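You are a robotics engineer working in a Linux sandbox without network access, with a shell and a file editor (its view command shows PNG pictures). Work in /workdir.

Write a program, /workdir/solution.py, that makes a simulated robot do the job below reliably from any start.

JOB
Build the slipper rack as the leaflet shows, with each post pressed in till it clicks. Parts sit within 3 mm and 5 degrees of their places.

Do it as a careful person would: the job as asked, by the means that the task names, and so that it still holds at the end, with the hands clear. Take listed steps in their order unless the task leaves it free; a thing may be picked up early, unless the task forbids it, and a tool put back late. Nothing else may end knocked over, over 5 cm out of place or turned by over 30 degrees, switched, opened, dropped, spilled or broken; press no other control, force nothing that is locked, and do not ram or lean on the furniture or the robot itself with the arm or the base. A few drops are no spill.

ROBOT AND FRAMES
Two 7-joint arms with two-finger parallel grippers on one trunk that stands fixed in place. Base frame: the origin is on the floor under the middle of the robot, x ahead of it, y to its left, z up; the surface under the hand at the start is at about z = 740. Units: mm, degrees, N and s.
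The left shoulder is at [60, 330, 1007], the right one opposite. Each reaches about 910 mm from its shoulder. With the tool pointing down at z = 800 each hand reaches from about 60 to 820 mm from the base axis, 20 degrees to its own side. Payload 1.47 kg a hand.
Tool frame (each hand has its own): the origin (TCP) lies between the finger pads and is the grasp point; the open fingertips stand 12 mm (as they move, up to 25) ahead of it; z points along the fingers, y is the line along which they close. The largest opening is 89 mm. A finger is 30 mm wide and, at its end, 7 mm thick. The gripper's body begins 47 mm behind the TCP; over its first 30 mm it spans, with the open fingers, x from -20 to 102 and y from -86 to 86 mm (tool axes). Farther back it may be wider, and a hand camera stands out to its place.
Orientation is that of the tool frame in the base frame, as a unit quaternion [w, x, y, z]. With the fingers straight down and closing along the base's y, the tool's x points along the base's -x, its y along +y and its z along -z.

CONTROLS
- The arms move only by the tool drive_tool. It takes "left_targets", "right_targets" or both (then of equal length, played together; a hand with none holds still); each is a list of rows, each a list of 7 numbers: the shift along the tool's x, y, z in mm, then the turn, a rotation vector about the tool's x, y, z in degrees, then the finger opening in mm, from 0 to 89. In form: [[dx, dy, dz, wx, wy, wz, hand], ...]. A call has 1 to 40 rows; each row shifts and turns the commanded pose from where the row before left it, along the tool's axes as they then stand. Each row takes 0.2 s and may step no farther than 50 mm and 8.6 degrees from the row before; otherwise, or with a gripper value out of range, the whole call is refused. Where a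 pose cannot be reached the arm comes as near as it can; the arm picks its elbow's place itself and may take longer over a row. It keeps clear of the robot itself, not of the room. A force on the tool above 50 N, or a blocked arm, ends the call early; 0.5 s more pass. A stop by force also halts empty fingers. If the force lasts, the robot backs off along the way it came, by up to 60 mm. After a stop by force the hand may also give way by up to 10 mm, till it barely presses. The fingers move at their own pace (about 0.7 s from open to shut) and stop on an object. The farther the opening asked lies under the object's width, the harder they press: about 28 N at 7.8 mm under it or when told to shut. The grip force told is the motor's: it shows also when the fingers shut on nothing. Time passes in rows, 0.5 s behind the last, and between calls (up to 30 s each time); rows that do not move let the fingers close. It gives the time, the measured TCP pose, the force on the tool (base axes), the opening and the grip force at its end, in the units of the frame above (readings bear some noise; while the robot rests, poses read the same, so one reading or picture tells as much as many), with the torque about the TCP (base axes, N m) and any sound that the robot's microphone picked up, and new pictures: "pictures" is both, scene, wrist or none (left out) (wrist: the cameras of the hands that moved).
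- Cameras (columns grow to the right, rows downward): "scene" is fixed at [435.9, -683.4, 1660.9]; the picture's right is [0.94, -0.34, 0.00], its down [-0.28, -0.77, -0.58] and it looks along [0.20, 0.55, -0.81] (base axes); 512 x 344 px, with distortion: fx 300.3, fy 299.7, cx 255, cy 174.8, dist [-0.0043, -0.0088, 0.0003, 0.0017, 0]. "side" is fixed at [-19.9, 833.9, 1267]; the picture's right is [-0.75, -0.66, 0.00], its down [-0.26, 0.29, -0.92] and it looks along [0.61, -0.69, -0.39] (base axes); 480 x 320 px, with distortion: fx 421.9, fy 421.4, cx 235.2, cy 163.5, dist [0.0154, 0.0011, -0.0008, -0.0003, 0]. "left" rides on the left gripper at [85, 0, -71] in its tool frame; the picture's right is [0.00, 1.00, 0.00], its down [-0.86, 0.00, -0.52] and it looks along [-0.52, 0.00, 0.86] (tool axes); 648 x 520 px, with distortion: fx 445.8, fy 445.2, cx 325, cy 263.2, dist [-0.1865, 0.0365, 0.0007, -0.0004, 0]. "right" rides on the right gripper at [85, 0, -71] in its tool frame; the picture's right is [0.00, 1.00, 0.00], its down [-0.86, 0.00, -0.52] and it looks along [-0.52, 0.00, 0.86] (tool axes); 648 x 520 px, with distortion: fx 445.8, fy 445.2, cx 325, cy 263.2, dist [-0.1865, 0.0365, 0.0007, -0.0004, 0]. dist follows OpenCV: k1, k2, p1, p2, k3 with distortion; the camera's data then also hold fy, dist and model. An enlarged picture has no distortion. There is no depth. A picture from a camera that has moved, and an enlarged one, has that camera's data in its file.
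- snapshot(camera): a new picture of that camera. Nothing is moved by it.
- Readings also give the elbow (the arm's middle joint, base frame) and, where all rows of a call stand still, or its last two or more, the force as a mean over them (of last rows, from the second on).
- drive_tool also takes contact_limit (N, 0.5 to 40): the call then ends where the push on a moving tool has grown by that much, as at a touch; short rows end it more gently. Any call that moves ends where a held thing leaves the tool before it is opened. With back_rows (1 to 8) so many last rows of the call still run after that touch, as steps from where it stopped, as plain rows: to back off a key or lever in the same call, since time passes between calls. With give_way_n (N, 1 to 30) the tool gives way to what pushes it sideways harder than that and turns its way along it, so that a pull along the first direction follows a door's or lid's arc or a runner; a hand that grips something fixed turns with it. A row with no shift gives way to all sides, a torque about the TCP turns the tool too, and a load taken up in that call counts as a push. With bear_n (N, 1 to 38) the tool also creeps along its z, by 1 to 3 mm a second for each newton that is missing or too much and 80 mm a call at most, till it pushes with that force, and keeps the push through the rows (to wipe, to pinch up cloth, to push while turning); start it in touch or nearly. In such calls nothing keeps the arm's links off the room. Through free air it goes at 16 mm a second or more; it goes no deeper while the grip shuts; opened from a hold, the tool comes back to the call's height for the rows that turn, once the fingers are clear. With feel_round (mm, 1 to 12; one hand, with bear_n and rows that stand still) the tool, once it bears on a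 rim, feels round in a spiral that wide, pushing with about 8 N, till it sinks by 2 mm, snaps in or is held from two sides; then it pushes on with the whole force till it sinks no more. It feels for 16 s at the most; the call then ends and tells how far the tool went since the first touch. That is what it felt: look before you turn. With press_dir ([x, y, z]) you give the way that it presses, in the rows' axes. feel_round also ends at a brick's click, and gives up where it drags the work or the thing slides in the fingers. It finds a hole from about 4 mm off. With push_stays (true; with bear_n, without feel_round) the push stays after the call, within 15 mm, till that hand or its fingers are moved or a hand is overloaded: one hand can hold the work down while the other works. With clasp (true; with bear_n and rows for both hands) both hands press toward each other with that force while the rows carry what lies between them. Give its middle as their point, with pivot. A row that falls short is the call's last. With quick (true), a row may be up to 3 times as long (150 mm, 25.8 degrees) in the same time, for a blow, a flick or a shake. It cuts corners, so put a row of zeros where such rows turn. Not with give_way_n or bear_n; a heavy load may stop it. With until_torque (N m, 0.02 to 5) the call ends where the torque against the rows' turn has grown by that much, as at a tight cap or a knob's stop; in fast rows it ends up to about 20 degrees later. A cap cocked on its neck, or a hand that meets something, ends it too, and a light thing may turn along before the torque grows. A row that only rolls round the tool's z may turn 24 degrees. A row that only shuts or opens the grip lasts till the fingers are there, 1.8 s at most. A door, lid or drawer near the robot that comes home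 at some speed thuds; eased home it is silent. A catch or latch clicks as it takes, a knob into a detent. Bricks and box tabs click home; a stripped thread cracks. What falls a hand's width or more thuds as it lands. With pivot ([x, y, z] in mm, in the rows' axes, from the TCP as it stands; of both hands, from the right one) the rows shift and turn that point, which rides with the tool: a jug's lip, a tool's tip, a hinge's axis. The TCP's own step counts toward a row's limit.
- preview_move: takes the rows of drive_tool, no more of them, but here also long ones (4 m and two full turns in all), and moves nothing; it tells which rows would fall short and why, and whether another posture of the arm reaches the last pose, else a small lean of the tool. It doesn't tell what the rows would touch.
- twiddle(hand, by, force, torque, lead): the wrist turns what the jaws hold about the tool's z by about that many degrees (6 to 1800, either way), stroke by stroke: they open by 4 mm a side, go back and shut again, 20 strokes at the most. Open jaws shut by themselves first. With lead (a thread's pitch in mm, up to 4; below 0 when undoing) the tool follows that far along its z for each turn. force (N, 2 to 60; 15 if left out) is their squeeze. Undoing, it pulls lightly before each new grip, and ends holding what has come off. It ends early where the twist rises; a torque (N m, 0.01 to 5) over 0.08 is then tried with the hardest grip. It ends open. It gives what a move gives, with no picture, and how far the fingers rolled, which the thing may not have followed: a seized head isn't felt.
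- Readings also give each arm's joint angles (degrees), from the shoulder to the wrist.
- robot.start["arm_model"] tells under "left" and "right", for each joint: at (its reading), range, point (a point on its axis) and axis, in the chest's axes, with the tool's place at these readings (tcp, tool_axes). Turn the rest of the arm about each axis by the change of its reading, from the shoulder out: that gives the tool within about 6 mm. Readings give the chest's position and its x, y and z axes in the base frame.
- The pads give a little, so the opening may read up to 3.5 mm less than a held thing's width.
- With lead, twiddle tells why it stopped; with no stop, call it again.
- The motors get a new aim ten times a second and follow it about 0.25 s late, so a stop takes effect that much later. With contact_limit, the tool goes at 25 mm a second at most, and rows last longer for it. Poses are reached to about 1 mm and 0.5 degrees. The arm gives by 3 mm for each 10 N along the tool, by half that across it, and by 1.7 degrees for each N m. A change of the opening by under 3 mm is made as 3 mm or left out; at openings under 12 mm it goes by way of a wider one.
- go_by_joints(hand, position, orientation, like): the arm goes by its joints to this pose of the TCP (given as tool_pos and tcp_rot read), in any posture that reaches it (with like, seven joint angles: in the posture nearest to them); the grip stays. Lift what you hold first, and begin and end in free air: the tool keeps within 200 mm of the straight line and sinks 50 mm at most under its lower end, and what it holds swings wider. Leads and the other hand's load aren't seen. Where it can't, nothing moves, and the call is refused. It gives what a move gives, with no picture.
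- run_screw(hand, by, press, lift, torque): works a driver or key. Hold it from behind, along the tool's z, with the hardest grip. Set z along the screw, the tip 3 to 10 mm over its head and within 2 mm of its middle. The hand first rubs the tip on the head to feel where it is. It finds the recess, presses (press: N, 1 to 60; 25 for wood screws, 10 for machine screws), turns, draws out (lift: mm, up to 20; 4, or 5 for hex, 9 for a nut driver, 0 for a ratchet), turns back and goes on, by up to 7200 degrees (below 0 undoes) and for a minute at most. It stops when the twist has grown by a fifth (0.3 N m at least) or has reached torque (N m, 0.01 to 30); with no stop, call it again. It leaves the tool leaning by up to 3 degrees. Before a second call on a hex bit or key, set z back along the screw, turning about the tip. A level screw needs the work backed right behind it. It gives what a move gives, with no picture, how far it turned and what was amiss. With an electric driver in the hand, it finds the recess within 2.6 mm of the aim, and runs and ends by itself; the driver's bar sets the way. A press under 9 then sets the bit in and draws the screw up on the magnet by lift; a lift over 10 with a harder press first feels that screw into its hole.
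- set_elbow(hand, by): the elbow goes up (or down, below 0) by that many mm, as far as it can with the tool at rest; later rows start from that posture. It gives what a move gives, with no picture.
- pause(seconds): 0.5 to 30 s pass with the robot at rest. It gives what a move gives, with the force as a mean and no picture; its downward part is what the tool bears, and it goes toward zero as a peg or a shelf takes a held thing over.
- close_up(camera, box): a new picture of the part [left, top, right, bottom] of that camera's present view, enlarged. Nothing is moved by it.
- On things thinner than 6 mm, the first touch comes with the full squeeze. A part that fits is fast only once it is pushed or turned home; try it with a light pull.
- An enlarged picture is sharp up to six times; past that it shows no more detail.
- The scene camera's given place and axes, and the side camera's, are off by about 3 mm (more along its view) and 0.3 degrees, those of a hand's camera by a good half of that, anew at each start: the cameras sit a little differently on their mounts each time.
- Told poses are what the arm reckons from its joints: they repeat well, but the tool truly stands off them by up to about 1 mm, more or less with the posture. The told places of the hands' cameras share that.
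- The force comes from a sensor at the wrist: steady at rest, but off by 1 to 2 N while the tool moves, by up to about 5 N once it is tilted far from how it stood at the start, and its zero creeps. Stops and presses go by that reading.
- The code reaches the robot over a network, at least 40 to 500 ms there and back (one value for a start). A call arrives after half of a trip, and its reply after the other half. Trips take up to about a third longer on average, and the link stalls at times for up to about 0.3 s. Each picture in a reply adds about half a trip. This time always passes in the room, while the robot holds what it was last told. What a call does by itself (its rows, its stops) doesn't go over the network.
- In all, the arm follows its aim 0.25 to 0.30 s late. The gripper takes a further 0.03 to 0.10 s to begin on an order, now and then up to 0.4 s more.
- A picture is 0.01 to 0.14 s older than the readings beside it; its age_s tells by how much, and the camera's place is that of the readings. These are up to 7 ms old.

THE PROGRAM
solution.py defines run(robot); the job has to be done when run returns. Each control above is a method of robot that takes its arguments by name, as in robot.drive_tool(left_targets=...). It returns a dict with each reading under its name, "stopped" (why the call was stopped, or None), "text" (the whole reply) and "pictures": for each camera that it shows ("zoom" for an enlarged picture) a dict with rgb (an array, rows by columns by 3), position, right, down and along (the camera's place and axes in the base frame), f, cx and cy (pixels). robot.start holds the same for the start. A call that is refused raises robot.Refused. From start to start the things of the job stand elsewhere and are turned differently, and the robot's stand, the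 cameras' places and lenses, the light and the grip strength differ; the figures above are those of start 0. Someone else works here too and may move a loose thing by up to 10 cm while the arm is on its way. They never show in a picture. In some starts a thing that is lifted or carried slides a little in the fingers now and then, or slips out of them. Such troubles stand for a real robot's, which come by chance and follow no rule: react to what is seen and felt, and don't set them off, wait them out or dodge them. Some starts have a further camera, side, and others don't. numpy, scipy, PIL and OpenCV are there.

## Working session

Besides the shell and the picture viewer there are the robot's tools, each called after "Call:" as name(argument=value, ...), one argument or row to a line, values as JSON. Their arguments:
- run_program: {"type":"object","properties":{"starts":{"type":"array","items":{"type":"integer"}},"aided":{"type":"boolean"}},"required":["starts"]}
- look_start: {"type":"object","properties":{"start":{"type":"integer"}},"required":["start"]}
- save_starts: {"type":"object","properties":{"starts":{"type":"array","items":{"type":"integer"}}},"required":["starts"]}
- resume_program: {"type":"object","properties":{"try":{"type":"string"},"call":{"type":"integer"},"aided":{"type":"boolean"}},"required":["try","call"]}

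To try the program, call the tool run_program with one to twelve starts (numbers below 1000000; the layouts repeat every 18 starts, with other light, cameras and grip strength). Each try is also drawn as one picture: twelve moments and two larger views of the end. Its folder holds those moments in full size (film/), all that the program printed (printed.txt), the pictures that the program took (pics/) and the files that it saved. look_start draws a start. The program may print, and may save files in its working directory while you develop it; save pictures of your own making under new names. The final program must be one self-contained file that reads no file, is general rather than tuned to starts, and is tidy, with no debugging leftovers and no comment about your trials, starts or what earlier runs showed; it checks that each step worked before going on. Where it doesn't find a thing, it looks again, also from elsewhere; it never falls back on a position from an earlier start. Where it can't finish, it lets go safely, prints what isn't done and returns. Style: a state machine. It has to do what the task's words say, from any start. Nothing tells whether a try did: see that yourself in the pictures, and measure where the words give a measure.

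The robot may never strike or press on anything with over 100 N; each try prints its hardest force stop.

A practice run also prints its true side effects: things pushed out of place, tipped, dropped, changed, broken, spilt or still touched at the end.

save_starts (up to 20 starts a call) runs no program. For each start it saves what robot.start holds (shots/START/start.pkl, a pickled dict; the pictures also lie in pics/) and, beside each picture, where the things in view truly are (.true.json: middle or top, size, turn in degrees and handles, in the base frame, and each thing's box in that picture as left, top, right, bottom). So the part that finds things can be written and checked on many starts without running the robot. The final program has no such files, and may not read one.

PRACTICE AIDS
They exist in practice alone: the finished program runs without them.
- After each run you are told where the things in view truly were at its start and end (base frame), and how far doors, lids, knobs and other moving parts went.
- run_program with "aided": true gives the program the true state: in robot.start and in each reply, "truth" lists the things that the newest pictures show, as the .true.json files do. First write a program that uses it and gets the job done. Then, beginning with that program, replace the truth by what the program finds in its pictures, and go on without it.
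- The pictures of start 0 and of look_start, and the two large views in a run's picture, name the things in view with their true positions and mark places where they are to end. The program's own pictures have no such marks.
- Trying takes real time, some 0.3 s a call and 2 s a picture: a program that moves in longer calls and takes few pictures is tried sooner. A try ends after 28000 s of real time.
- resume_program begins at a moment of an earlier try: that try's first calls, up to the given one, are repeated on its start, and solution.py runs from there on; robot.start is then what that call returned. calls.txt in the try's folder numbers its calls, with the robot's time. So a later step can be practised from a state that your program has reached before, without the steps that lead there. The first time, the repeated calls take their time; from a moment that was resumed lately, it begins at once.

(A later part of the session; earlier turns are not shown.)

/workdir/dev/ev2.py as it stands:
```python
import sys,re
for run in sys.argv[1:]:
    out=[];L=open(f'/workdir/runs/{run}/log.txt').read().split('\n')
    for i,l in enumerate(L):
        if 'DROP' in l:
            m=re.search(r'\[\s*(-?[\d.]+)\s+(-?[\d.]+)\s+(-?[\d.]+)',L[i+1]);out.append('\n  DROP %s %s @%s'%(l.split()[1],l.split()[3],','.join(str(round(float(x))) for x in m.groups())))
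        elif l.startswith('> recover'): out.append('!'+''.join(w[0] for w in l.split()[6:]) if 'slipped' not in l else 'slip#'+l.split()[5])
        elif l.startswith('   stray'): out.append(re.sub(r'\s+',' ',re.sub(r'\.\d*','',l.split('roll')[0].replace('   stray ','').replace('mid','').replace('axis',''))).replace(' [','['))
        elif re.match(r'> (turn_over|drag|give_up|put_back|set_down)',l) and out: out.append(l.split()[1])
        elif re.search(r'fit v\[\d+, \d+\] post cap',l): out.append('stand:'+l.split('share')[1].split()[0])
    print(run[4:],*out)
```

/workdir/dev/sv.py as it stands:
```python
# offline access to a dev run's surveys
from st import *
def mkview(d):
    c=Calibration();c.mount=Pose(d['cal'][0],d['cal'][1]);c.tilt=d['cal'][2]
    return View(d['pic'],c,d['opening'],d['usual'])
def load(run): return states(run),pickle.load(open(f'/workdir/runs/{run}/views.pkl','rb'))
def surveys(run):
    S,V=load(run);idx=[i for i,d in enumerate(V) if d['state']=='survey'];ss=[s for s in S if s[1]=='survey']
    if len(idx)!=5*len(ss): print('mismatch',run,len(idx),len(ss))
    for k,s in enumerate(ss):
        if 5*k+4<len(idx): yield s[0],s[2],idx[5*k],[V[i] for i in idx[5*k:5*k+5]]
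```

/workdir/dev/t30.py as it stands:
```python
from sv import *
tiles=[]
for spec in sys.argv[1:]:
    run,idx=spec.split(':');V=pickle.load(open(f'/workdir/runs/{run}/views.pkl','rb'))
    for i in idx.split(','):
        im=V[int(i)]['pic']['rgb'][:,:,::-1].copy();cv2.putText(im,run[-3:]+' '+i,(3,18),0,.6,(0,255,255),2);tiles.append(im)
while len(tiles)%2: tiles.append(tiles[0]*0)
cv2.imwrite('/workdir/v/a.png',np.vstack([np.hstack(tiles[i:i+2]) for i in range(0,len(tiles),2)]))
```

Call:
run_program(
  starts=[212,213,214,215,216,217,218,219,220,221,222,223],
)

```text
start 212: the program ran to its end; ended at 1554 s after 661 calls; force stops 0; side effects: none; picture: runs/050_start212/film.png
truly, at the start (base frame, mm): rack base middle [621.0, 110.0, 753.0], turned -151.0 degrees; teal side piece middle [470.0, 433.0, 761.0], turned -178.0 degrees; teal side piece middle [536.0, 483.0, 761.0], turned 2.0 degrees; shelf rod middle [625.0, -96.0, 762.0], turned 90.0 degrees; shelf rod middle [625.0, -134.0, 762.0], turned 90.0 degrees; shelf rod middle [625.0, -176.0, 762.0], turned 90.0 degrees; pink side piece middle [590.0, 445.0, 754.0], turned 0.0 degrees; pink side piece middle [641.0, 538.0, 754.0], turned 180.0 degrees; shelf rod middle [625.0, -216.0, 762.0], turned 90.0 degrees; shelf rod middle [625.0, -254.0, 762.0], turned 90.0 degrees; shelf rod middle [625.0, -294.0, 762.0], turned 90.0 degrees; rack post middle [720.0, 520.0, 799.0], turned -90.0 degrees; rack post middle [720.0, 470.0, 799.0], turned -90.0 degrees; rack post middle [720.0, 420.0, 799.0], turned -90.0 degrees; rack post middle [720.0, 370.0, 799.0], turned -90.0 degrees; rack post middle [770.0, 520.0, 799.0], turned -90.0 degrees
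truly, at the end (base frame, mm): rack base middle [523.0, 124.0, 753.0], turned 91.0 degrees; teal side piece middle [524.0, -26.0, 862.0], turned 91.0 degrees; teal side piece middle [521.0, 273.0, 862.0], turned -89.0 degrees; shelf rod middle [564.0, 125.0, 865.0], turned -179.0 degrees; shelf rod middle [522.0, 123.0, 865.0], turned -179.0 degrees; shelf rod middle [480.0, 122.0, 865.0], turned -179.0 degrees; pink side piece middle [521.0, 274.0, 972.0], turned -89.0 degrees; pink side piece middle [524.0, -27.0, 972.0], turned 91.0 degrees; shelf rod middle [564.0, 123.0, 982.0], turned -179.0 degrees; shelf rod middle [522.0, 123.0, 982.0], turned -179.0 degrees; shelf rod middle [480.0, 122.0, 982.0], turned -179.0 degrees; rack post middle [449.0, -27.0, 805.0], turned -149.0 degrees; rack post middle [599.0, -26.0, 805.0], turned -170.0 degrees; rack post middle [596.0, 274.0, 805.0], turned -149.0 degrees; rack post middle [446.0, 273.0, 805.0], turned -90.0 degrees; rack post middle [446.0, 273.0, 922.0], turned -1.0 degrees
Trouble: the teal slipped out of the fingers.
Trouble: the post slipped out of the fingers.
Trouble: the left hand has no free way.
Trouble: the post slipped out of the fingers.
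The rack is built.

start 213: the program ran to its end; ended at 1661 s after 656 calls; force stops 0; side effects: none; picture: runs/050_start213/film.png
truly, at the start (base frame, mm): rack base middle [644.0, 40.0, 753.0], turned 38.0 degrees; teal side piece middle [469.0, 379.0, 761.0], turned 170.0 degrees; teal side piece middle [540.0, 328.0, 761.0], turned -1.0 degrees; shelf rod middle [625.0, -196.0, 762.0], turned 90.0 degrees; shelf rod middle [625.0, -234.0, 762.0], turned 90.0 degrees; shelf rod middle [625.0, -276.0, 762.0], turned 90.0 degrees; pink side piece middle [616.0, 356.0, 754.0], turned -14.0 degrees; pink side piece middle [837.0, 528.0, 754.0], turned 99.0 degrees; shelf rod middle [625.0, -316.0, 762.0], turned 90.0 degrees; shelf rod middle [625.0, -354.0, 762.0], turned 90.0 degrees; shelf rod middle [625.0, -394.0, 762.0], turned 90.0 degrees; rack post middle [720.0, 420.0, 799.0], turned -90.0 degrees; rack post middle [720.0, 370.0, 799.0], turned -90.0 degrees; rack post middle [720.0, 320.0, 799.0], turned -90.0 degrees; rack post middle [720.0, 270.0, 799.0], turned -90.0 degrees; rack post middle [770.0, 420.0, 799.0], turned -90.0 degrees
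truly, at the end (base frame, mm): rack base middle [516.0, 49.0, 753.0], turned -90.0 degrees; teal side piece middle [516.0, 199.0, 862.0], turned -90.0 degrees; teal side piece middle [517.0, -102.0, 862.0], turned 90.0 degrees; shelf rod middle [559.0, 48.0, 865.0], turned -180.0 degrees; shelf rod middle [517.0, 48.0, 865.0], turned -180.0 degrees; shelf rod middle [475.0, 47.0, 865.0], turned -180.0 degrees; pink side piece middle [517.0, -102.0, 972.0], turned 90.0 degrees; pink side piece middle [517.0, 199.0, 972.0], turned -90.0 degrees; shelf rod middle [559.0, 48.0, 982.0], turned -180.0 degrees; shelf rod middle [517.0, 48.0, 982.0], turned -180.0 degrees; shelf rod middle [475.0, 48.0, 982.0], turned -180.0 degrees; rack post middle [441.0, 199.0, 805.0], turned -110.0 degrees; rack post middle [441.0, -102.0, 805.0], turned 170.0 degrees; rack post middle [591.0, -101.0, 805.0], turned -90.0 degrees; rack post middle [591.0, 199.0, 805.0], turned -90.0 degrees; rack post middle [441.0, 199.0, 922.0], turned -109.0 degrees
Trouble: the teal slipped out of the fingers.
Trouble: the teal slipped out of the fingers.
Trouble: the teal slipped out of the fingers.
The rack is built.

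start 214: the program ran to its end; ended at 1283 s after 572 calls; force stops 0; side effects: none; picture: runs/050_start214/film.png
truly, at the start (base frame, mm): rack base middle [644.0, 21.0, 753.0], turned 168.0 degrees; teal side piece middle [462.0, 285.0, 761.0], turned 179.0 degrees; teal side piece middle [514.0, 338.0, 761.0], turned 2.0 degrees; shelf rod middle [625.0, -246.0, 762.0], turned 90.0 degrees; shelf rod middle [625.0, -284.0, 762.0], turned 90.0 degrees; shelf rod middle [625.0, -326.0, 762.0], turned 90.0 degrees; pink side piece middle [603.0, 286.0, 754.0], turned 1.0 degrees; pink side piece middle [660.0, 293.0, 754.0], turned -177.0 degrees; shelf rod middle [625.0, -366.0, 762.0], turned 90.0 degrees; shelf rod middle [625.0, -404.0, 762.0], turned 90.0 degrees; shelf rod middle [625.0, -444.0, 762.0], turned 90.0 degrees; rack post middle [720.0, 370.0, 799.0], turned -90.0 degrees; rack post middle [720.0, 320.0, 799.0], turned -90.0 degrees; rack post middle [720.0, 270.0, 799.0], turned -90.0 degrees; rack post middle [720.0, 220.0, 799.0], turned -90.0 degrees; rack post middle [770.0, 370.0, 799.0], turned -90.0 degrees
truly, at the end (base frame, mm): rack base middle [523.0, 10.0, 753.0], turned 90.0 degrees; teal side piece middle [524.0, -140.0, 862.0], turned 90.0 degrees; teal side piece middle [523.0, 160.0, 862.0], turned -89.0 degrees; shelf rod middle [565.0, 10.0, 865.0], turned -180.0 degrees; shelf rod middle [523.0, 10.0, 865.0], turned -180.0 degrees; shelf rod middle [481.0, 9.0, 865.0], turned -180.0 degrees; pink side piece middle [524.0, -140.0, 972.0], turned 90.0 degrees; pink side piece middle [523.0, 160.0, 972.0], turned -89.0 degrees; shelf rod middle [566.0, 10.0, 982.0], turned -180.0 degrees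; shelf rod middle [524.0, 9.0, 982.0], turned -180.0 degrees; shelf rod middle [481.0, 10.0, 982.0], turned -180.0 degrees; rack post middle [598.0, 161.0, 805.0], turned -110.0 degrees; rack post middle [449.0, -140.0, 805.0], turned -90.0 degrees; rack post middle [448.0, 160.0, 805.0], turned -110.0 degrees; rack post middle [599.0, -139.0, 805.0], turned -170.0 degrees; rack post middle [448.0, 160.0, 922.0], turned -109.0 degrees
Trouble: the base slipped out of the fingers.
Trouble: the rack is not where it was.
Trouble: the pink slipped out of the fingers.
The rack is built.

start 215: the program ran to its end; ended at 1437 s after 553 calls; force stops 0; side effects: none; picture: runs/050_start215/film.png
truly, at the start (base frame, mm): rack base middle [573.0, 39.0, 753.0], turned 25.0 degrees; teal side piece middle [405.0, 302.0, 761.0], turned 12.0 degrees; teal side piece middle [482.0, 383.0, 761.0], turned 5.0 degrees; shelf rod middle [575.0, -196.0, 762.0], turned 90.0 degrees; shelf rod middle [575.0, -234.0, 762.0], turned 90.0 degrees; shelf rod middle [575.0, -276.0, 762.0], turned 90.0 degrees; pink side piece middle [543.0, 356.0, 754.0], turned 5.0 degrees; pink side piece middle [615.0, 301.0, 754.0], turned -3.0 degrees; shelf rod middle [575.0, -316.0, 762.0], turned 90.0 degrees; shelf rod middle [575.0, -354.0, 762.0], turned 90.0 degrees; shelf rod middle [575.0, -394.0, 762.0], turned 90.0 degrees; rack post middle [670.0, 420.0, 799.0], turned -90.0 degrees; rack post middle [670.0, 370.0, 799.0], turned -90.0 degrees; rack post middle [670.0, 320.0, 799.0], turned -90.0 degrees; rack post middle [670.0, 270.0, 799.0], turned -90.0 degrees; rack post middle [720.0, 420.0, 799.0], turned -90.0 degrees
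truly, at the end (base frame, mm): rack base middle [523.0, 41.0, 753.0], turned -108.0 degrees; teal side piece middle [477.0, -102.0, 862.0], turned 72.0 degrees; teal side piece middle [569.0, 184.0, 862.0], turned -108.0 degrees; shelf rod middle [563.0, 27.0, 865.0], turned 162.0 degrees; shelf rod middle [523.0, 41.0, 865.0], turned 162.0 degrees; shelf rod middle [483.0, 53.0, 865.0], turned 162.0 degrees; pink side piece middle [478.0, -102.0, 972.0], turned 72.0 degrees; pink side piece middle [570.0, 184.0, 972.0], turned -108.0 degrees; shelf rod middle [564.0, 27.0, 982.0], turned 162.0 degrees; shelf rod middle [524.0, 41.0, 982.0], turned 162.0 degrees; shelf rod middle [484.0, 53.0, 982.0], turned 162.0 degrees; rack post middle [640.0, 161.0, 805.0], turned -108.0 degrees; rack post middle [406.0, -79.0, 805.0], turned 172.0 degrees; rack post middle [497.0, 207.0, 805.0], turned -109.0 degrees; rack post middle [549.0, -125.0, 805.0], turned -88.0 degrees; rack post middle [498.0, 206.0, 922.0], turned -109.0 degrees
Trouble: the pink slipped out of the fingers.
The rack is built.

start 216: the program ran to its end; ended at 1474 s after 643 calls; force stops 0; side effects: none; picture: runs/050_start216/film.png
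truly, at the start (base frame, mm): rack base middle [619.0, -156.0, 753.0], turned 173.0 degrees; teal side piece middle [472.0, 203.0, 761.0], turned 179.0 degrees; teal side piece middle [574.0, 218.0, 761.0], turned 0.0 degrees; shelf rod middle [625.0, -296.0, 762.0], turned 90.0 degrees; shelf rod middle [625.0, -334.0, 762.0], turned 90.0 degrees; shelf rod middle [625.0, -376.0, 762.0], turned 90.0 degrees; pink side piece middle [599.0, 417.0, 754.0], turned -111.0 degrees; pink side piece middle [639.0, 144.0, 754.0], turned -167.0 degrees; shelf rod middle [625.0, -416.0, 762.0], turned 90.0 degrees; shelf rod middle [625.0, -454.0, 762.0], turned 90.0 degrees; shelf rod middle [625.0, -494.0, 762.0], turned 90.0 degrees; rack post middle [720.0, 320.0, 799.0], turned -90.0 degrees; rack post middle [720.0, 270.0, 799.0], turned -90.0 degrees; rack post middle [720.0, 220.0, 799.0], turned -90.0 degrees; rack post middle [720.0, 170.0, 799.0], turned -90.0 degrees; rack post middle [770.0, 320.0, 799.0], turned -90.0 degrees
truly, at the end (base frame, mm): rack base middle [516.0, 64.0, 753.0], turned 90.0 degrees; teal side piece middle [516.0, -86.0, 862.0], turned 90.0 degrees; teal side piece middle [515.0, 214.0, 862.0], turned -90.0 degrees; shelf rod middle [557.0, 63.0, 865.0], turned -180.0 degrees; shelf rod middle [515.0, 63.0, 865.0], turned -180.0 degrees; shelf rod middle [473.0, 64.0, 865.0], turned -180.0 degrees; pink side piece middle [516.0, -86.0, 972.0], turned 90.0 degrees; pink side piece middle [515.0, 214.0, 972.0], turned -90.0 degrees; shelf rod middle [557.0, 64.0, 982.0], turned -180.0 degrees; shelf rod middle [515.0, 63.0, 982.0], turned -180.0 degrees; shelf rod middle [473.0, 64.0, 982.0], turned -180.0 degrees; rack post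 middle [441.0, 214.0, 805.0], turned -149.0 degrees; rack post middle [591.0, -86.0, 922.0], turned -130.0 degrees; rack post middle [442.0, -86.0, 805.0], turned -90.0 degrees; rack post middle [592.0, -86.0, 805.0], turned -89.0 degrees; rack post middle [440.0, 214.0, 922.0], turned -109.0 degrees
Trouble: the pink slipped out of the fingers.
Trouble: a teal is not to be seen.
Trouble: the base slipped out of the fingers.
Trouble: it is not clear how the post lies.
The rack is built.

start 217: the program ran to its end; ended at 1619 s after 685 calls; force stops 0; side effects: none; picture: runs/050_start217/film.png
truly, at the start (base frame, mm): rack base middle [600.0, 58.0, 753.0], turned -96.0 degrees; teal side piece middle [405.0, 366.0, 761.0], turned -7.0 degrees; teal side piece middle [438.0, 96.0, 761.0], turned 164.0 degrees; shelf rod middle [575.0, -196.0, 762.0], turned 90.0 degrees; shelf rod middle [575.0, -234.0, 762.0], turned 90.0 degrees; shelf rod middle [575.0, -276.0, 762.0], turned 90.0 degrees; pink side piece middle [548.0, 333.0, 754.0], turned 40.0 degrees; pink side piece middle [774.0, 475.0, 754.0], turned -98.0 degrees; shelf rod middle [575.0, -316.0, 762.0], turned 90.0 degrees; shelf rod middle [575.0, -354.0, 762.0], turned 90.0 degrees; shelf rod middle [575.0, -394.0, 762.0], turned 90.0 degrees; rack post middle [670.0, 420.0, 799.0], turned -90.0 degrees; rack post middle [670.0, 370.0, 799.0], turned -90.0 degrees; rack post middle [670.0, 320.0, 799.0], turned -90.0 degrees; rack post middle [670.0, 270.0, 799.0], turned -90.0 degrees; rack post middle [720.0, 420.0, 799.0], turned -90.0 degrees
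truly, at the end (base frame, mm): rack base middle [468.0, 59.0, 753.0], turned -90.0 degrees; teal side piece middle [467.0, -91.0, 862.0], turned 90.0 degrees; teal side piece middle [469.0, 209.0, 862.0], turned -90.0 degrees; shelf rod middle [510.0, 59.0, 865.0], turned 180.0 degrees; shelf rod middle [468.0, 58.0, 865.0], turned 180.0 degrees; shelf rod middle [426.0, 59.0, 865.0], turned 180.0 degrees; pink side piece middle [468.0, -91.0, 972.0], turned 90.0 degrees; pink side piece middle [469.0, 209.0, 972.0], turned -90.0 degrees; shelf rod middle [511.0, 59.0, 982.0], turned 180.0 degrees; shelf rod middle [469.0, 58.0, 982.0], turned 180.0 degrees; shelf rod middle [427.0, 58.0, 982.0], turned 180.0 degrees; rack post middle [542.0, -91.0, 805.0], turned -170.0 degrees; rack post middle [392.0, -90.0, 805.0], turned 169.0 degrees; rack post middle [392.0, -91.0, 922.0], turned -151.0 degrees; rack post middle [393.0, 210.0, 805.0], turned -83.0 degrees; rack post middle [543.0, 209.0, 805.0], turned -162.0 degrees
Trouble: the base slipped out of the fingers.
Trouble: the base slipped out of the fingers.
Trouble: the post slipped out of the fingers.
Trouble: the post slipped out of the fingers.
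Trouble: the teal slipped out of the fingers.
Trouble: the fingers did not get hold of the pink.
The rack is built.

start 218: the program ran to its end; ended at 1772 s after 724 calls; force stops 0; side effects: none; picture: runs/050_start218/film.png
truly, at the start (base frame, mm): rack base middle [635.0, 129.0, 753.0], turned -107.0 degrees; teal side piece middle [606.0, 621.0, 761.0], turned 67.0 degrees; teal side piece middle [507.0, 434.0, 761.0], turned -12.0 degrees; shelf rod middle [575.0, -96.0, 762.0], turned 90.0 degrees; shelf rod middle [575.0, -134.0, 762.0], turned 90.0 degrees; shelf rod middle [575.0, -176.0, 762.0], turned 90.0 degrees; pink side piece middle [418.0, 476.0, 754.0], turned 15.0 degrees; pink side piece middle [613.0, 425.0, 754.0], turned 167.0 degrees; shelf rod middle [575.0, -216.0, 762.0], turned 90.0 degrees; shelf rod middle [575.0, -254.0, 762.0], turned 90.0 degrees; shelf rod middle [575.0, -294.0, 762.0], turned 90.0 degrees; rack post middle [670.0, 520.0, 799.0], turned -90.0 degrees; rack post middle [670.0, 470.0, 799.0], turned -90.0 degrees; rack post middle [670.0, 420.0, 799.0], turned -90.0 degrees; rack post middle [670.0, 370.0, 799.0], turned -90.0 degrees; rack post middle [720.0, 520.0, 799.0], turned -90.0 degrees
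truly, at the end (base frame, mm): rack base middle [468.0, 145.0, 753.0], turned -90.0 degrees; teal side piece middle [468.0, 295.0, 862.0], turned -90.0 degrees; teal side piece middle [468.0, -5.0, 862.0], turned 90.0 degrees; shelf rod middle [510.0, 144.0, 865.0], turned 180.0 degrees; shelf rod middle [468.0, 144.0, 865.0], turned -180.0 degrees; shelf rod middle [425.0, 144.0, 865.0], turned 180.0 degrees; pink side piece middle [467.0, 295.0, 972.0], turned -90.0 degrees; pink side piece middle [468.0, -5.0, 972.0], turned 90.0 degrees; shelf rod middle [510.0, 144.0, 982.0], turned -180.0 degrees; shelf rod middle [468.0, 144.0, 982.0], turned 180.0 degrees; shelf rod middle [426.0, 144.0, 982.0], turned -180.0 degrees; rack post middle [543.0, -5.0, 805.0], turned 26.0 degrees; rack post middle [543.0, 295.0, 805.0], turned -130.0 degrees; rack post middle [393.0, 295.0, 805.0], turned -150.0 degrees; rack post middle [543.0, -5.0, 922.0], turned -130.0 degrees; rack post middle [393.0, -5.0, 805.0], turned 170.0 degrees
Trouble: the post slipped out of the fingers.
Trouble: the pink slipped out of the fingers.
Trouble: the pink slipped out of the fingers.
Trouble: the fingers did not get hold of the pink.
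Trouble: the pink slipped out of the fingers.
Trouble: the pink slipped out of the fingers.
The rack is built.

start 219: the program ran to its end; ended at 1879 s after 754 calls; force stops 0; side effects: none; picture: runs/050_start219/film.png
truly, at the start (base frame, mm): rack base middle [603.0, 104.0, 753.0], turned -163.0 degrees; teal side piece middle [618.0, 294.0, 761.0], turned 85.0 degrees; teal side piece middle [527.0, 491.0, 761.0], turned -170.0 degrees; shelf rod middle [625.0, -96.0, 762.0], turned 90.0 degrees; shelf rod middle [625.0, -134.0, 762.0], turned 90.0 degrees; shelf rod middle [625.0, -176.0, 762.0], turned 90.0 degrees; pink side piece middle [592.0, 465.0, 754.0], turned 4.0 degrees; pink side piece middle [655.0, 522.0, 754.0], turned 173.0 degrees; shelf rod middle [625.0, -216.0, 762.0], turned 90.0 degrees; shelf rod middle [625.0, -254.0, 762.0], turned 90.0 degrees; shelf rod middle [625.0, -294.0, 762.0], turned 90.0 degrees; rack post middle [720.0, 520.0, 799.0], turned -90.0 degrees; rack post middle [720.0, 470.0, 799.0], turned -90.0 degrees; rack post middle [720.0, 420.0, 799.0], turned -90.0 degrees; rack post middle [720.0, 370.0, 799.0], turned -90.0 degrees; rack post middle [770.0, 520.0, 799.0], turned -90.0 degrees
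truly, at the end (base frame, mm): rack base middle [515.0, 156.0, 753.0], turned 90.0 degrees; teal side piece middle [516.0, 306.0, 862.0], turned -90.0 degrees; teal side piece middle [516.0, 6.0, 862.0], turned 90.0 degrees; shelf rod middle [558.0, 156.0, 865.0], turned -180.0 degrees; shelf rod middle [516.0, 156.0, 865.0], turned 180.0 degrees; shelf rod middle [474.0, 155.0, 865.0], turned -180.0 degrees; pink side piece middle [516.0, 6.0, 972.0], turned 90.0 degrees; pink side piece middle [515.0, 307.0, 972.0], turned -90.0 degrees; shelf rod middle [474.0, 155.0, 982.0], turned 0.0 degrees; shelf rod middle [516.0, 155.0, 982.0], turned -180.0 degrees; shelf rod middle [557.0, 155.0, 982.0], turned -180.0 degrees; rack post middle [441.0, 6.0, 805.0], turned -150.0 degrees; rack post middle [591.0, 6.0, 805.0], turned -169.0 degrees; rack post middle [440.0, 306.0, 805.0], turned -110.0 degrees; rack post middle [590.0, 306.0, 805.0], turned -107.0 degrees; rack post middle [441.0, 306.0, 922.0], turned -76.0 degrees
Trouble: the teal slipped out of the fingers.
Trouble: the teal slipped out of the fingers.
Trouble: the post slipped out of the fingers.
Trouble: the post slipped out of the fingers.
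Trouble: the rod slipped out of the fingers.
Trouble: the rod slipped out of the fingers.
The rack is built.

start 220: the program ran to its end; ended at 2145 s after 773 calls; force stops 0; side effects: none; picture: runs/050_start220/film.png
truly, at the start (base frame, mm): rack base middle [574.0, 60.0, 753.0], turned -28.0 degrees; teal side piece middle [426.0, 357.0, 761.0], turned -4.0 degrees; teal side piece middle [523.0, 342.0, 761.0], turned -18.0 degrees; shelf rod middle [575.0, -196.0, 762.0], turned 90.0 degrees; shelf rod middle [575.0, -234.0, 762.0], turned 90.0 degrees; shelf rod middle [575.0, -276.0, 762.0], turned 90.0 degrees; pink side piece middle [727.0, 542.0, 754.0], turned -108.0 degrees; pink side piece middle [609.0, 362.0, 754.0], turned -9.0 degrees; shelf rod middle [575.0, -316.0, 762.0], turned 90.0 degrees; shelf rod middle [575.0, -354.0, 762.0], turned 90.0 degrees; shelf rod middle [575.0, -394.0, 762.0], turned 90.0 degrees; rack post middle [670.0, 420.0, 799.0], turned -90.0 degrees; rack post middle [670.0, 370.0, 799.0], turned -90.0 degrees; rack post middle [670.0, 320.0, 799.0], turned -90.0 degrees; rack post middle [670.0, 270.0, 799.0], turned -90.0 degrees; rack post middle [720.0, 420.0, 799.0], turned -90.0 degrees
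truly, at the end (base frame, mm): rack base middle [483.0, 48.0, 753.0], turned -90.0 degrees; teal side piece middle [483.0, -102.0, 862.0], turned 90.0 degrees; teal side piece middle [483.0, 199.0, 862.0], turned -90.0 degrees; shelf rod middle [525.0, 50.0, 865.0], turned -180.0 degrees; shelf rod middle [483.0, 48.0, 865.0], turned 180.0 degrees; shelf rod middle [441.0, 48.0, 865.0], turned 180.0 degrees; pink side piece middle [483.0, 199.0, 972.0], turned -90.0 degrees; pink side piece middle [483.0, -102.0, 972.0], turned 90.0 degrees; shelf rod middle [525.0, 47.0, 982.0], turned 180.0 degrees; shelf rod middle [483.0, 47.0, 982.0], turned 180.0 degrees; shelf rod middle [441.0, 50.0, 982.0], turned 180.0 degrees; rack post middle [408.0, 198.0, 805.0], turned -110.0 degrees; rack post middle [408.0, -102.0, 805.0], turned 170.0 degrees; rack post middle [558.0, -102.0, 805.0], turned -90.0 degrees; rack post middle [558.0, 198.0, 805.0], turned -90.0 degrees; rack post middle [558.0, 199.0, 922.0], turned -110.0 degrees
Trouble: the teal slipped out of the fingers.
Trouble: the post slipped out of the fingers.
Trouble: the post slipped out of the fingers.
Trouble: no post can be taken to its place.
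Trouble: it is not clear how the post lies.
Trouble: the fingers did not get hold of the post.
Trouble: it is not clear how the post lies.
Trouble: it is not clear how the post lies.
The rack is built.

start 221: the program ran to its end; ended at 2371 s after 877 calls; force stops 0; side effects: slipper middle post on the floor; picture: runs/050_start221/film.png
truly, at the start (base frame, mm): rack base middle [656.0, 1.0, 753.0], turned -95.0 degrees; teal side piece middle [465.0, 366.0, 761.0], turned 5.0 degrees; teal side piece middle [529.0, 484.0, 761.0], turned 1.0 degrees; shelf rod middle [625.0, -196.0, 762.0], turned 90.0 degrees; shelf rod middle [625.0, -234.0, 762.0], turned 90.0 degrees; shelf rod middle [625.0, -276.0, 762.0], turned 90.0 degrees; pink side piece middle [740.0, 500.0, 754.0], turned 102.0 degrees; pink side piece middle [637.0, 203.0, 754.0], turned -89.0 degrees; shelf rod middle [625.0, -316.0, 762.0], turned 90.0 degrees; shelf rod middle [625.0, -354.0, 762.0], turned 90.0 degrees; shelf rod middle [625.0, -394.0, 762.0], turned 90.0 degrees; rack post middle [720.0, 420.0, 799.0], turned -90.0 degrees; rack post middle [720.0, 370.0, 799.0], turned -90.0 degrees; rack post middle [720.0, 320.0, 799.0], turned -90.0 degrees; rack post middle [720.0, 270.0, 799.0], turned -90.0 degrees; rack post middle [770.0, 420.0, 799.0], turned -90.0 degrees
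truly, at the end (base frame, mm): rack base middle [515.0, 69.0, 753.0], turned -90.0 degrees; teal side piece middle [514.0, -81.0, 862.0], turned 90.0 degrees; teal side piece middle [516.0, 219.0, 862.0], turned -91.0 degrees; shelf rod middle [557.0, 68.0, 865.0], turned 180.0 degrees; shelf rod middle [515.0, 69.0, 865.0], turned 180.0 degrees; shelf rod middle [473.0, 69.0, 865.0], turned 180.0 degrees; pink side piece middle [740.0, 500.0, 754.0], turned 102.0 degrees; pink side piece middle [599.0, 499.0, 754.0], turned -162.0 degrees; shelf rod middle [625.0, -316.0, 762.0], turned 90.0 degrees; shelf rod middle [625.0, -354.0, 762.0], turned 90.0 degrees; shelf rod middle [625.0, -394.0, 762.0], turned 90.0 degrees; rack post middle [278.0, -173.0, 10.0], turned 13.0 degrees; rack post middle [439.0, -81.0, 805.0], turned 175.0 degrees; rack post middle [591.0, 218.0, 805.0], turned -110.0 degrees; rack post middle [589.0, -82.0, 805.0], turned -90.0 degrees; rack post middle [591.0, 218.0, 922.0], turned -110.0 degrees
Trouble: the post slipped out of the fingers.
Trouble: a post is not to be seen.
Trouble: the post is not where it was.
Trouble: the fingers did not get hold of the teal.
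Trouble: a post is not to be seen.
Trouble: the teal slipped out of the fingers.
Trouble: the post is not where it was.
Trouble: a post is not to be seen.
Trouble: the post is not where it was.
Trouble: no post can be taken to its place.
Trouble: a post is not to be seen.
Trouble: the post is not where it was.
Trouble: no post can be taken to its place.
Trouble: no post can be taken to its place.
Trouble: the post is not where it was.
Trouble: the post is not where it was.
Trouble: no post can be taken to its place.
Trouble: the post is not where it was.
Trouble: no post can be taken to its place.
Trouble: no post can be taken to its place.
Trouble: the post is not where it was.
Trouble: no post can be taken to its place.
Trouble: no post can be taken to its place.
Trouble: the post is not where it was.
Trouble: no post can be taken to its place.
Trouble: no post can be taken to its place.
Not done: 1 x post not in place, 3 x rod not in place, 2 x pink not in place.

start 222: the program ran to its end; ended at 1642 s after 687 calls; force stops 0; side effects: none; picture: runs/050_start222/film.png
truly, at the start (base frame, mm): rack base middle [580.0, -3.0, 753.0], turned -90.0 degrees; teal side piece middle [405.0, 317.0, 761.0], turned 179.0 degrees; teal side piece middle [458.0, 382.0, 761.0], turned 6.0 degrees; shelf rod middle [575.0, -246.0, 762.0], turned 90.0 degrees; shelf rod middle [575.0, -284.0, 762.0], turned 90.0 degrees; shelf rod middle [575.0, -326.0, 762.0], turned 90.0 degrees; pink side piece middle [576.0, 357.0, 754.0], turned 154.0 degrees; pink side piece middle [432.0, 70.0, 754.0], turned -172.0 degrees; shelf rod middle [575.0, -366.0, 762.0], turned 90.0 degrees; shelf rod middle [575.0, -404.0, 762.0], turned 90.0 degrees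; shelf rod middle [575.0, -444.0, 762.0], turned 90.0 degrees; rack post middle [670.0, 370.0, 799.0], turned -90.0 degrees; rack post middle [670.0, 320.0, 799.0], turned -90.0 degrees; rack post middle [670.0, 270.0, 799.0], turned -90.0 degrees; rack post middle [670.0, 220.0, 799.0], turned -90.0 degrees; rack post middle [720.0, 370.0, 799.0], turned -90.0 degrees
truly, at the end (base frame, mm): rack base middle [467.0, 11.0, 753.0], turned -90.0 degrees; teal side piece middle [467.0, -139.0, 862.0], turned 90.0 degrees; teal side piece middle [468.0, 161.0, 862.0], turned -90.0 degrees; shelf rod middle [510.0, 11.0, 865.0], turned 180.0 degrees; shelf rod middle [468.0, 12.0, 865.0], turned 180.0 degrees; shelf rod middle [426.0, 11.0, 865.0], turned 0.0 degrees; pink side piece middle [468.0, -139.0, 972.0], turned 90.0 degrees; pink side piece middle [468.0, 162.0, 972.0], turned -90.0 degrees; shelf rod middle [510.0, 10.0, 982.0], turned 180.0 degrees; shelf rod middle [468.0, 10.0, 982.0], turned 180.0 degrees; shelf rod middle [426.0, 10.0, 982.0], turned 180.0 degrees; rack post middle [392.0, -139.0, 805.0], turned 180.0 degrees; rack post middle [543.0, 161.0, 805.0], turned -70.0 degrees; rack post middle [542.0, -139.0, 922.0], turned 73.0 degrees; rack post middle [542.0, -139.0, 805.0], turned -90.0 degrees; rack post middle [393.0, 161.0, 922.0], turned -110.0 degrees
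Trouble: the rod slipped out of the fingers.
Trouble: the rod slipped out of the fingers.
Trouble: the rod slipped out of the fingers.
Trouble: the post slipped out of the fingers.
Trouble: the pink is not where it was.
The rack is built.

start 223: the program ran to its end; ended at 2210 s after 820 calls; force stops 0; side effects: none; picture: runs/050_start223/film.png
truly, at the start (base frame, mm): rack base middle [581.0, 98.0, 753.0], turned -109.0 degrees; teal side piece middle [479.0, 446.0, 761.0], turned 7.0 degrees; teal side piece middle [663.0, 473.0, 761.0], turned -175.0 degrees; shelf rod middle [625.0, -146.0, 762.0], turned 90.0 degrees; shelf rod middle [625.0, -184.0, 762.0], turned 90.0 degrees; shelf rod middle [625.0, -226.0, 762.0], turned 90.0 degrees; pink side piece middle [569.0, 397.0, 754.0], turned -2.0 degrees; pink side piece middle [867.0, 420.0, 754.0], turned 0.0 degrees; shelf rod middle [625.0, -266.0, 762.0], turned 90.0 degrees; shelf rod middle [625.0, -304.0, 762.0], turned 90.0 degrees; shelf rod middle [625.0, -344.0, 762.0], turned 90.0 degrees; rack post middle [720.0, 470.0, 799.0], turned -90.0 degrees; rack post middle [720.0, 420.0, 799.0], turned -90.0 degrees; rack post middle [720.0, 370.0, 799.0], turned -90.0 degrees; rack post middle [720.0, 320.0, 799.0], turned -90.0 degrees; rack post middle [770.0, 470.0, 799.0], turned -90.0 degrees
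truly, at the end (base frame, mm): rack base middle [523.0, 81.0, 753.0], turned -90.0 degrees; teal side piece middle [524.0, -69.0, 862.0], turned 90.0 degrees; teal side piece middle [522.0, 231.0, 862.0], turned -90.0 degrees; shelf rod middle [565.0, 81.0, 865.0], turned -179.0 degrees; shelf rod middle [523.0, 81.0, 865.0], turned -179.0 degrees; shelf rod middle [481.0, 80.0, 865.0], turned -180.0 degrees; pink side piece middle [525.0, -69.0, 972.0], turned 90.0 degrees; pink side piece middle [522.0, 232.0, 972.0], turned -90.0 degrees; shelf rod middle [566.0, 82.0, 982.0], turned -180.0 degrees; shelf rod middle [523.0, 80.0, 982.0], turned -179.0 degrees; shelf rod middle [510.0, 61.0, 815.0], turned -170.0 degrees; rack post middle [600.0, -68.0, 805.0], turned -169.0 degrees; rack post middle [450.0, -69.0, 805.0], turned 160.0 degrees; rack post middle [447.0, 231.0, 805.0], turned -150.0 degrees; rack post middle [599.0, -68.0, 922.0], turned -129.0 degrees; rack post middle [597.0, 232.0, 805.0], turned -156.0 degrees
Trouble: the rod slipped out of the fingers.
Trouble: the rod slipped out of the fingers.
Trouble: the rod is not where it was.
Trouble: a rod is not to be seen.
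Trouble: no rod can be taken to its place.
Trouble: the rod is not where it was.
Trouble: no rod can be taken to its place.
Trouble: no rod can be taken to its place.
Trouble: the rod is not where it was.
Trouble: no rod can be taken to its place.
Trouble: no rod can be taken to its place.
Trouble: the rod is not where it was.
Trouble: no rod can be taken to its place.
Trouble: no rod can be taken to its place.
Trouble: the rod is not where it was.
Trouble: no rod can be taken to its place.
Trouble: no rod can be taken to its place.
Trouble: the rod is not where it was.
Not done: 1 x rod not in place.
```

```bash
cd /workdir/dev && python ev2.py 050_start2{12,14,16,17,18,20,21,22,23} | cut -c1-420
```

```text
start212 
  DROP teal align @531,392,930 slip#187 teal[610 371 765][-4 9 0 ]  turn_over put_back set_down teal[539 639 756][ 5 -8 0 ]  pink[629 440 754][ 2 -9 0 ]  
  DROP post insert @598,-26,998 slip#344 post[634 -28 750][8 5 0]  turn_over !tlhhnfw put_back set_down post[540 639 750][-5 8 0]  turn_over 
  DROP post align @448,306,997 slip#489 stand:1.00 set_down
start214 
  DROP base set_down @470,-79,993 slip#26 stand:0.96 !trinwiw put_back set_down set_down 
  DROP pink grasp @660,293,810 slip#458 pink[663 292 754][-1 9 0 ] 
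start216 
  DROP pink set_down @694,437,920 slip#53 !atintbs pink[697 443 791][ 8 -5 0 ]  set_down pink[711 490 754][ 8 -5 0 ]  teal[631 480 756][ 8 -5 0 ]  set_down 
  DROP base set_down @516,68,1011 slip#116 !iinchtpl set_down 
  DROP post insert @443,213,878
start217 slip#39 slip#62 set_down 
  DROP post align @407,239,880 slip#214 stand:1.00 
  DROP post grasp @404,239,880 slip#241 stand:1.00 
  DROP teal insert @468,-91,905 slip#291 teal[466 -92 858 ][10 -0 -0]  set_down teal[520 498 757 ][ 3 -9 0 ]  !tfdnghotp pink[806 546 754][-9 1 0 ] 
start218 slip#78 post[560 118 754 ][-2 -9 1]  turn_over 
  DROP pink align @579,336,1046 slip#423 pink[577 365 757][-2 9 -0]  turn_over 
  DROP pink turn_over @564,357,1100 slip#452 pink[536 399 754][6 7 0 ]  !tfdnghotp pink[488 471 754][ 3 -9 0 ]  slip#535 pink[496 466 754][2 9 0 ]  turn_over put_back set_down pink[569 608 754][ 4 -8 0 ]  
  DROP pink align @471,249,1046 slip#598 pink[685 224 754][ 7 -6 0 ]  set_down
start220 
  DROP teal align @524,341,881 slip#174 teal[581 316 767][1 9 0 ]  set_down teal[542 509 765][-3 9 0 ]  turn_over put_back set_down teal[540 510 756][-3 9 0 ]  pink[618 359 754][-1 -9 0 ]  
  DROP post align @383,-122,998 slip#396 post[ 405 -205 757][ 2 -9 1]  set_down post[551 510 750][ 3 -9 0]  turn_over 
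  DROP post turn_over @480,130,1099 slip#442 drag !npcbttip !iinchtpl !tfdnghotp !iinchtpl !iinchtpl post[495 115 881][-9 3 0]  turn_over
start221 
  DROP post align @412,-101,882 slip#113 !apintbs !tpinwiw !tfdnghott !apintbs teal[448 448 756][ 0 -10 0 ]  
  DROP teal align @521,306,929 slip#317 teal[583 295 755][ 8 4 -0]  set_down teal[510 550 754][-4 9 0 ]  turn_over put_back set_down teal[510 548 756][-4 9 0 ]  !tpinwiw !apintbs !tpinwiw drag !npcbttip !apintbs !tpinwiw drag !npcbttip drag !npcbttip !tpinwiw !tpinwiw drag !npcbttip !tpinwiw drag !npcbttip drag !npcbttip !tpinwiw drag !npcbttip drag !npcbttip !tpinwiw drag !npcbttip drag !npcbttip give_up
start222 
  DROP rod align @449,-193,950 slip#276 rod[ 460 -250 816][4 7 4]  set_down rod[ 573 -324 760][10 -0 -0]  
  DROP rod grasp @573,-325,810 slip#322 rod[ 573 -314 762][10 1 -0]  set_down slip#350 rod[ 571 -324 761][10 0 -0]  
  DROP post align @600,67,1022 slip#404 post[551 25 751][-5 -8 0]  set_down post[630 490 749][ 7 -7 0]  turn_over !tpinwiw pink[555 547 754][ 3 -9 0 ] 
start223 
  DROP post insert @596,233,870 set_down slip#448 rod[ 609 -179 765][ 9 2 -0 ]  set_down rod[ 626 -265 761][10 -0 -0]  
  DROP rod insert @482,-24,1066 slip#541 !trinwiw !arintbs drag !nrcbttip !trinwiw drag !nrcbttip drag !nrcbttip !trinwiw drag !nrcbttip drag !nrcbttip !trinwiw drag !nrcbttip drag !nrcbttip !trinwiw drag !nrcbttip drag !nrcbttip !trinwiw give_up
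```

```bash
cd /workdir && ls runs/050_start223/film | tail -5; ls runs/050_start223
```

```text
07_955s.png
08_1177s.png
09_1526s.png
10_1878s.png
11_2210s.png
calls.txt
film
film.png
log.txt
pics
printed.txt
solution.py
states.pkl
views.pkl
```

```bash
cd /workdir/dev && python - <<'EOF'
import pickle
V=pickle.load(open('/workdir/runs/050_start223/views.pkl','rb'))
print([(i,d['state'],d['side'][0]) for i,d in enumerate(V) if 85<i<125])
EOF
grep -n "DROP rod" -A6 ../runs/050_start223/log.txt | cut -c1-170; grep -n "fit v\[[0-9]*, " ../runs/050_start223/log.txt | tail -12 | cut -c1-150
```

```text
[(86, 'align', 'r'), (87, 'find_rack', 'r'), (88, 'locate', 'r'), (89, 'align', 'r'), (90, 'survey', 'r'), (91, 'survey', 'r'), (92, 'survey', 'l'), (93, 'survey', 'l'), (94, 'survey', 'l'), (95, 'tidy', 'r'), (96, 'tidy', 'r'), (97, 'survey', 'r'), (98, 'survey', 'r'), (99, 'survey', 'l'), (100, 'survey', 'l'), (101, 'survey', 'l'), (102, 'survey', 'r'), (103, 'survey', 'r'), (104, 'survey', 'l'), (105, 'survey', 'l'), (106, 'survey', 'l'), (107, 'survey', 'r'), (108, 'survey', 'r'), (109, 'survey', 'l'), (110, 'survey', 'l'), (111, 'survey', 'l'), (112, 'tidy', 'r'), (113, 'tidy', 'r'), (114, 'survey', 'r'), (115, 'survey', 'r'), (116, 'survey', 'l'), (117, 'survey', 'l'), (118, 'survey', 'l'), (119, 'survey', 'r'), (120, 'survey', 'r'), (121, 'survey', 'l'), (122, 'survey', 'l'), (123, 'survey', 'l'), (124, 'survey', 'r')]
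791:   DROP rod in insert
792-    #540 r n8 [ 482.   -23.8 1066.2] h90.3 l0.2 F [-0.1 -0.4 -0.4] w 0.0 J 9 10 30 90 -5 82 -51 
793-    #541 r n1 [ 482.   -23.9 1066.2] h90.3 l0.2 F [-0.5 -0.3 -0.5] w 0.0 J 9 10 30 90 -5 82 -51 
794-> recover t 1360.9 call 541 the rod slipped out of the fingers
795-> withdraw t 1360.9 call 541
796-> survey t 1360.9 call 541
797-    #542 r n20 [ 482.1 -540.7 1059.5] h-25.0 l0.2 F [-0.1 -0.6 -0.5] w 0.0 J -24 -2 -2 104 0 78 -2 
682:   fit v[77, 78] rod steel [ 1.8 -0.2  5.2  0.   0.2 -1.6 -0.4] share 0.86 n 245 [ 609.8 -179.6  769.2] h16.4 l0.2
701:   fit v[79, 80] rod steel [ 4.4  0.1 13.4  0.   0.8 -0.3 -0.6] share 0.86 n 237 [ 626.4 -265.9  765.4] h-0.3 l0.8
```

View /workdir/runs/050_start223/film/11_2210s.png

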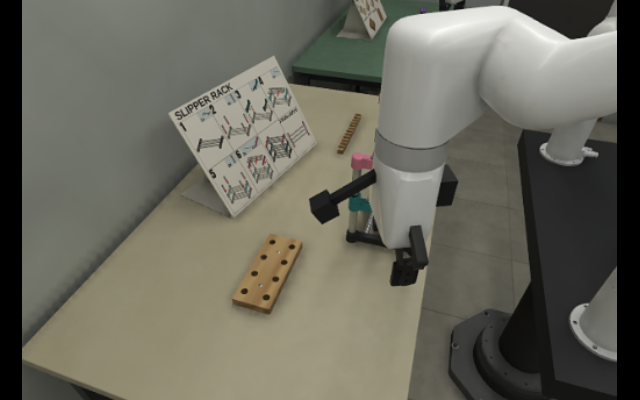

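```bash
cd /workdir/dev && python t30.py 050_start223:91,92,98,103
```

```text
(no output)
```

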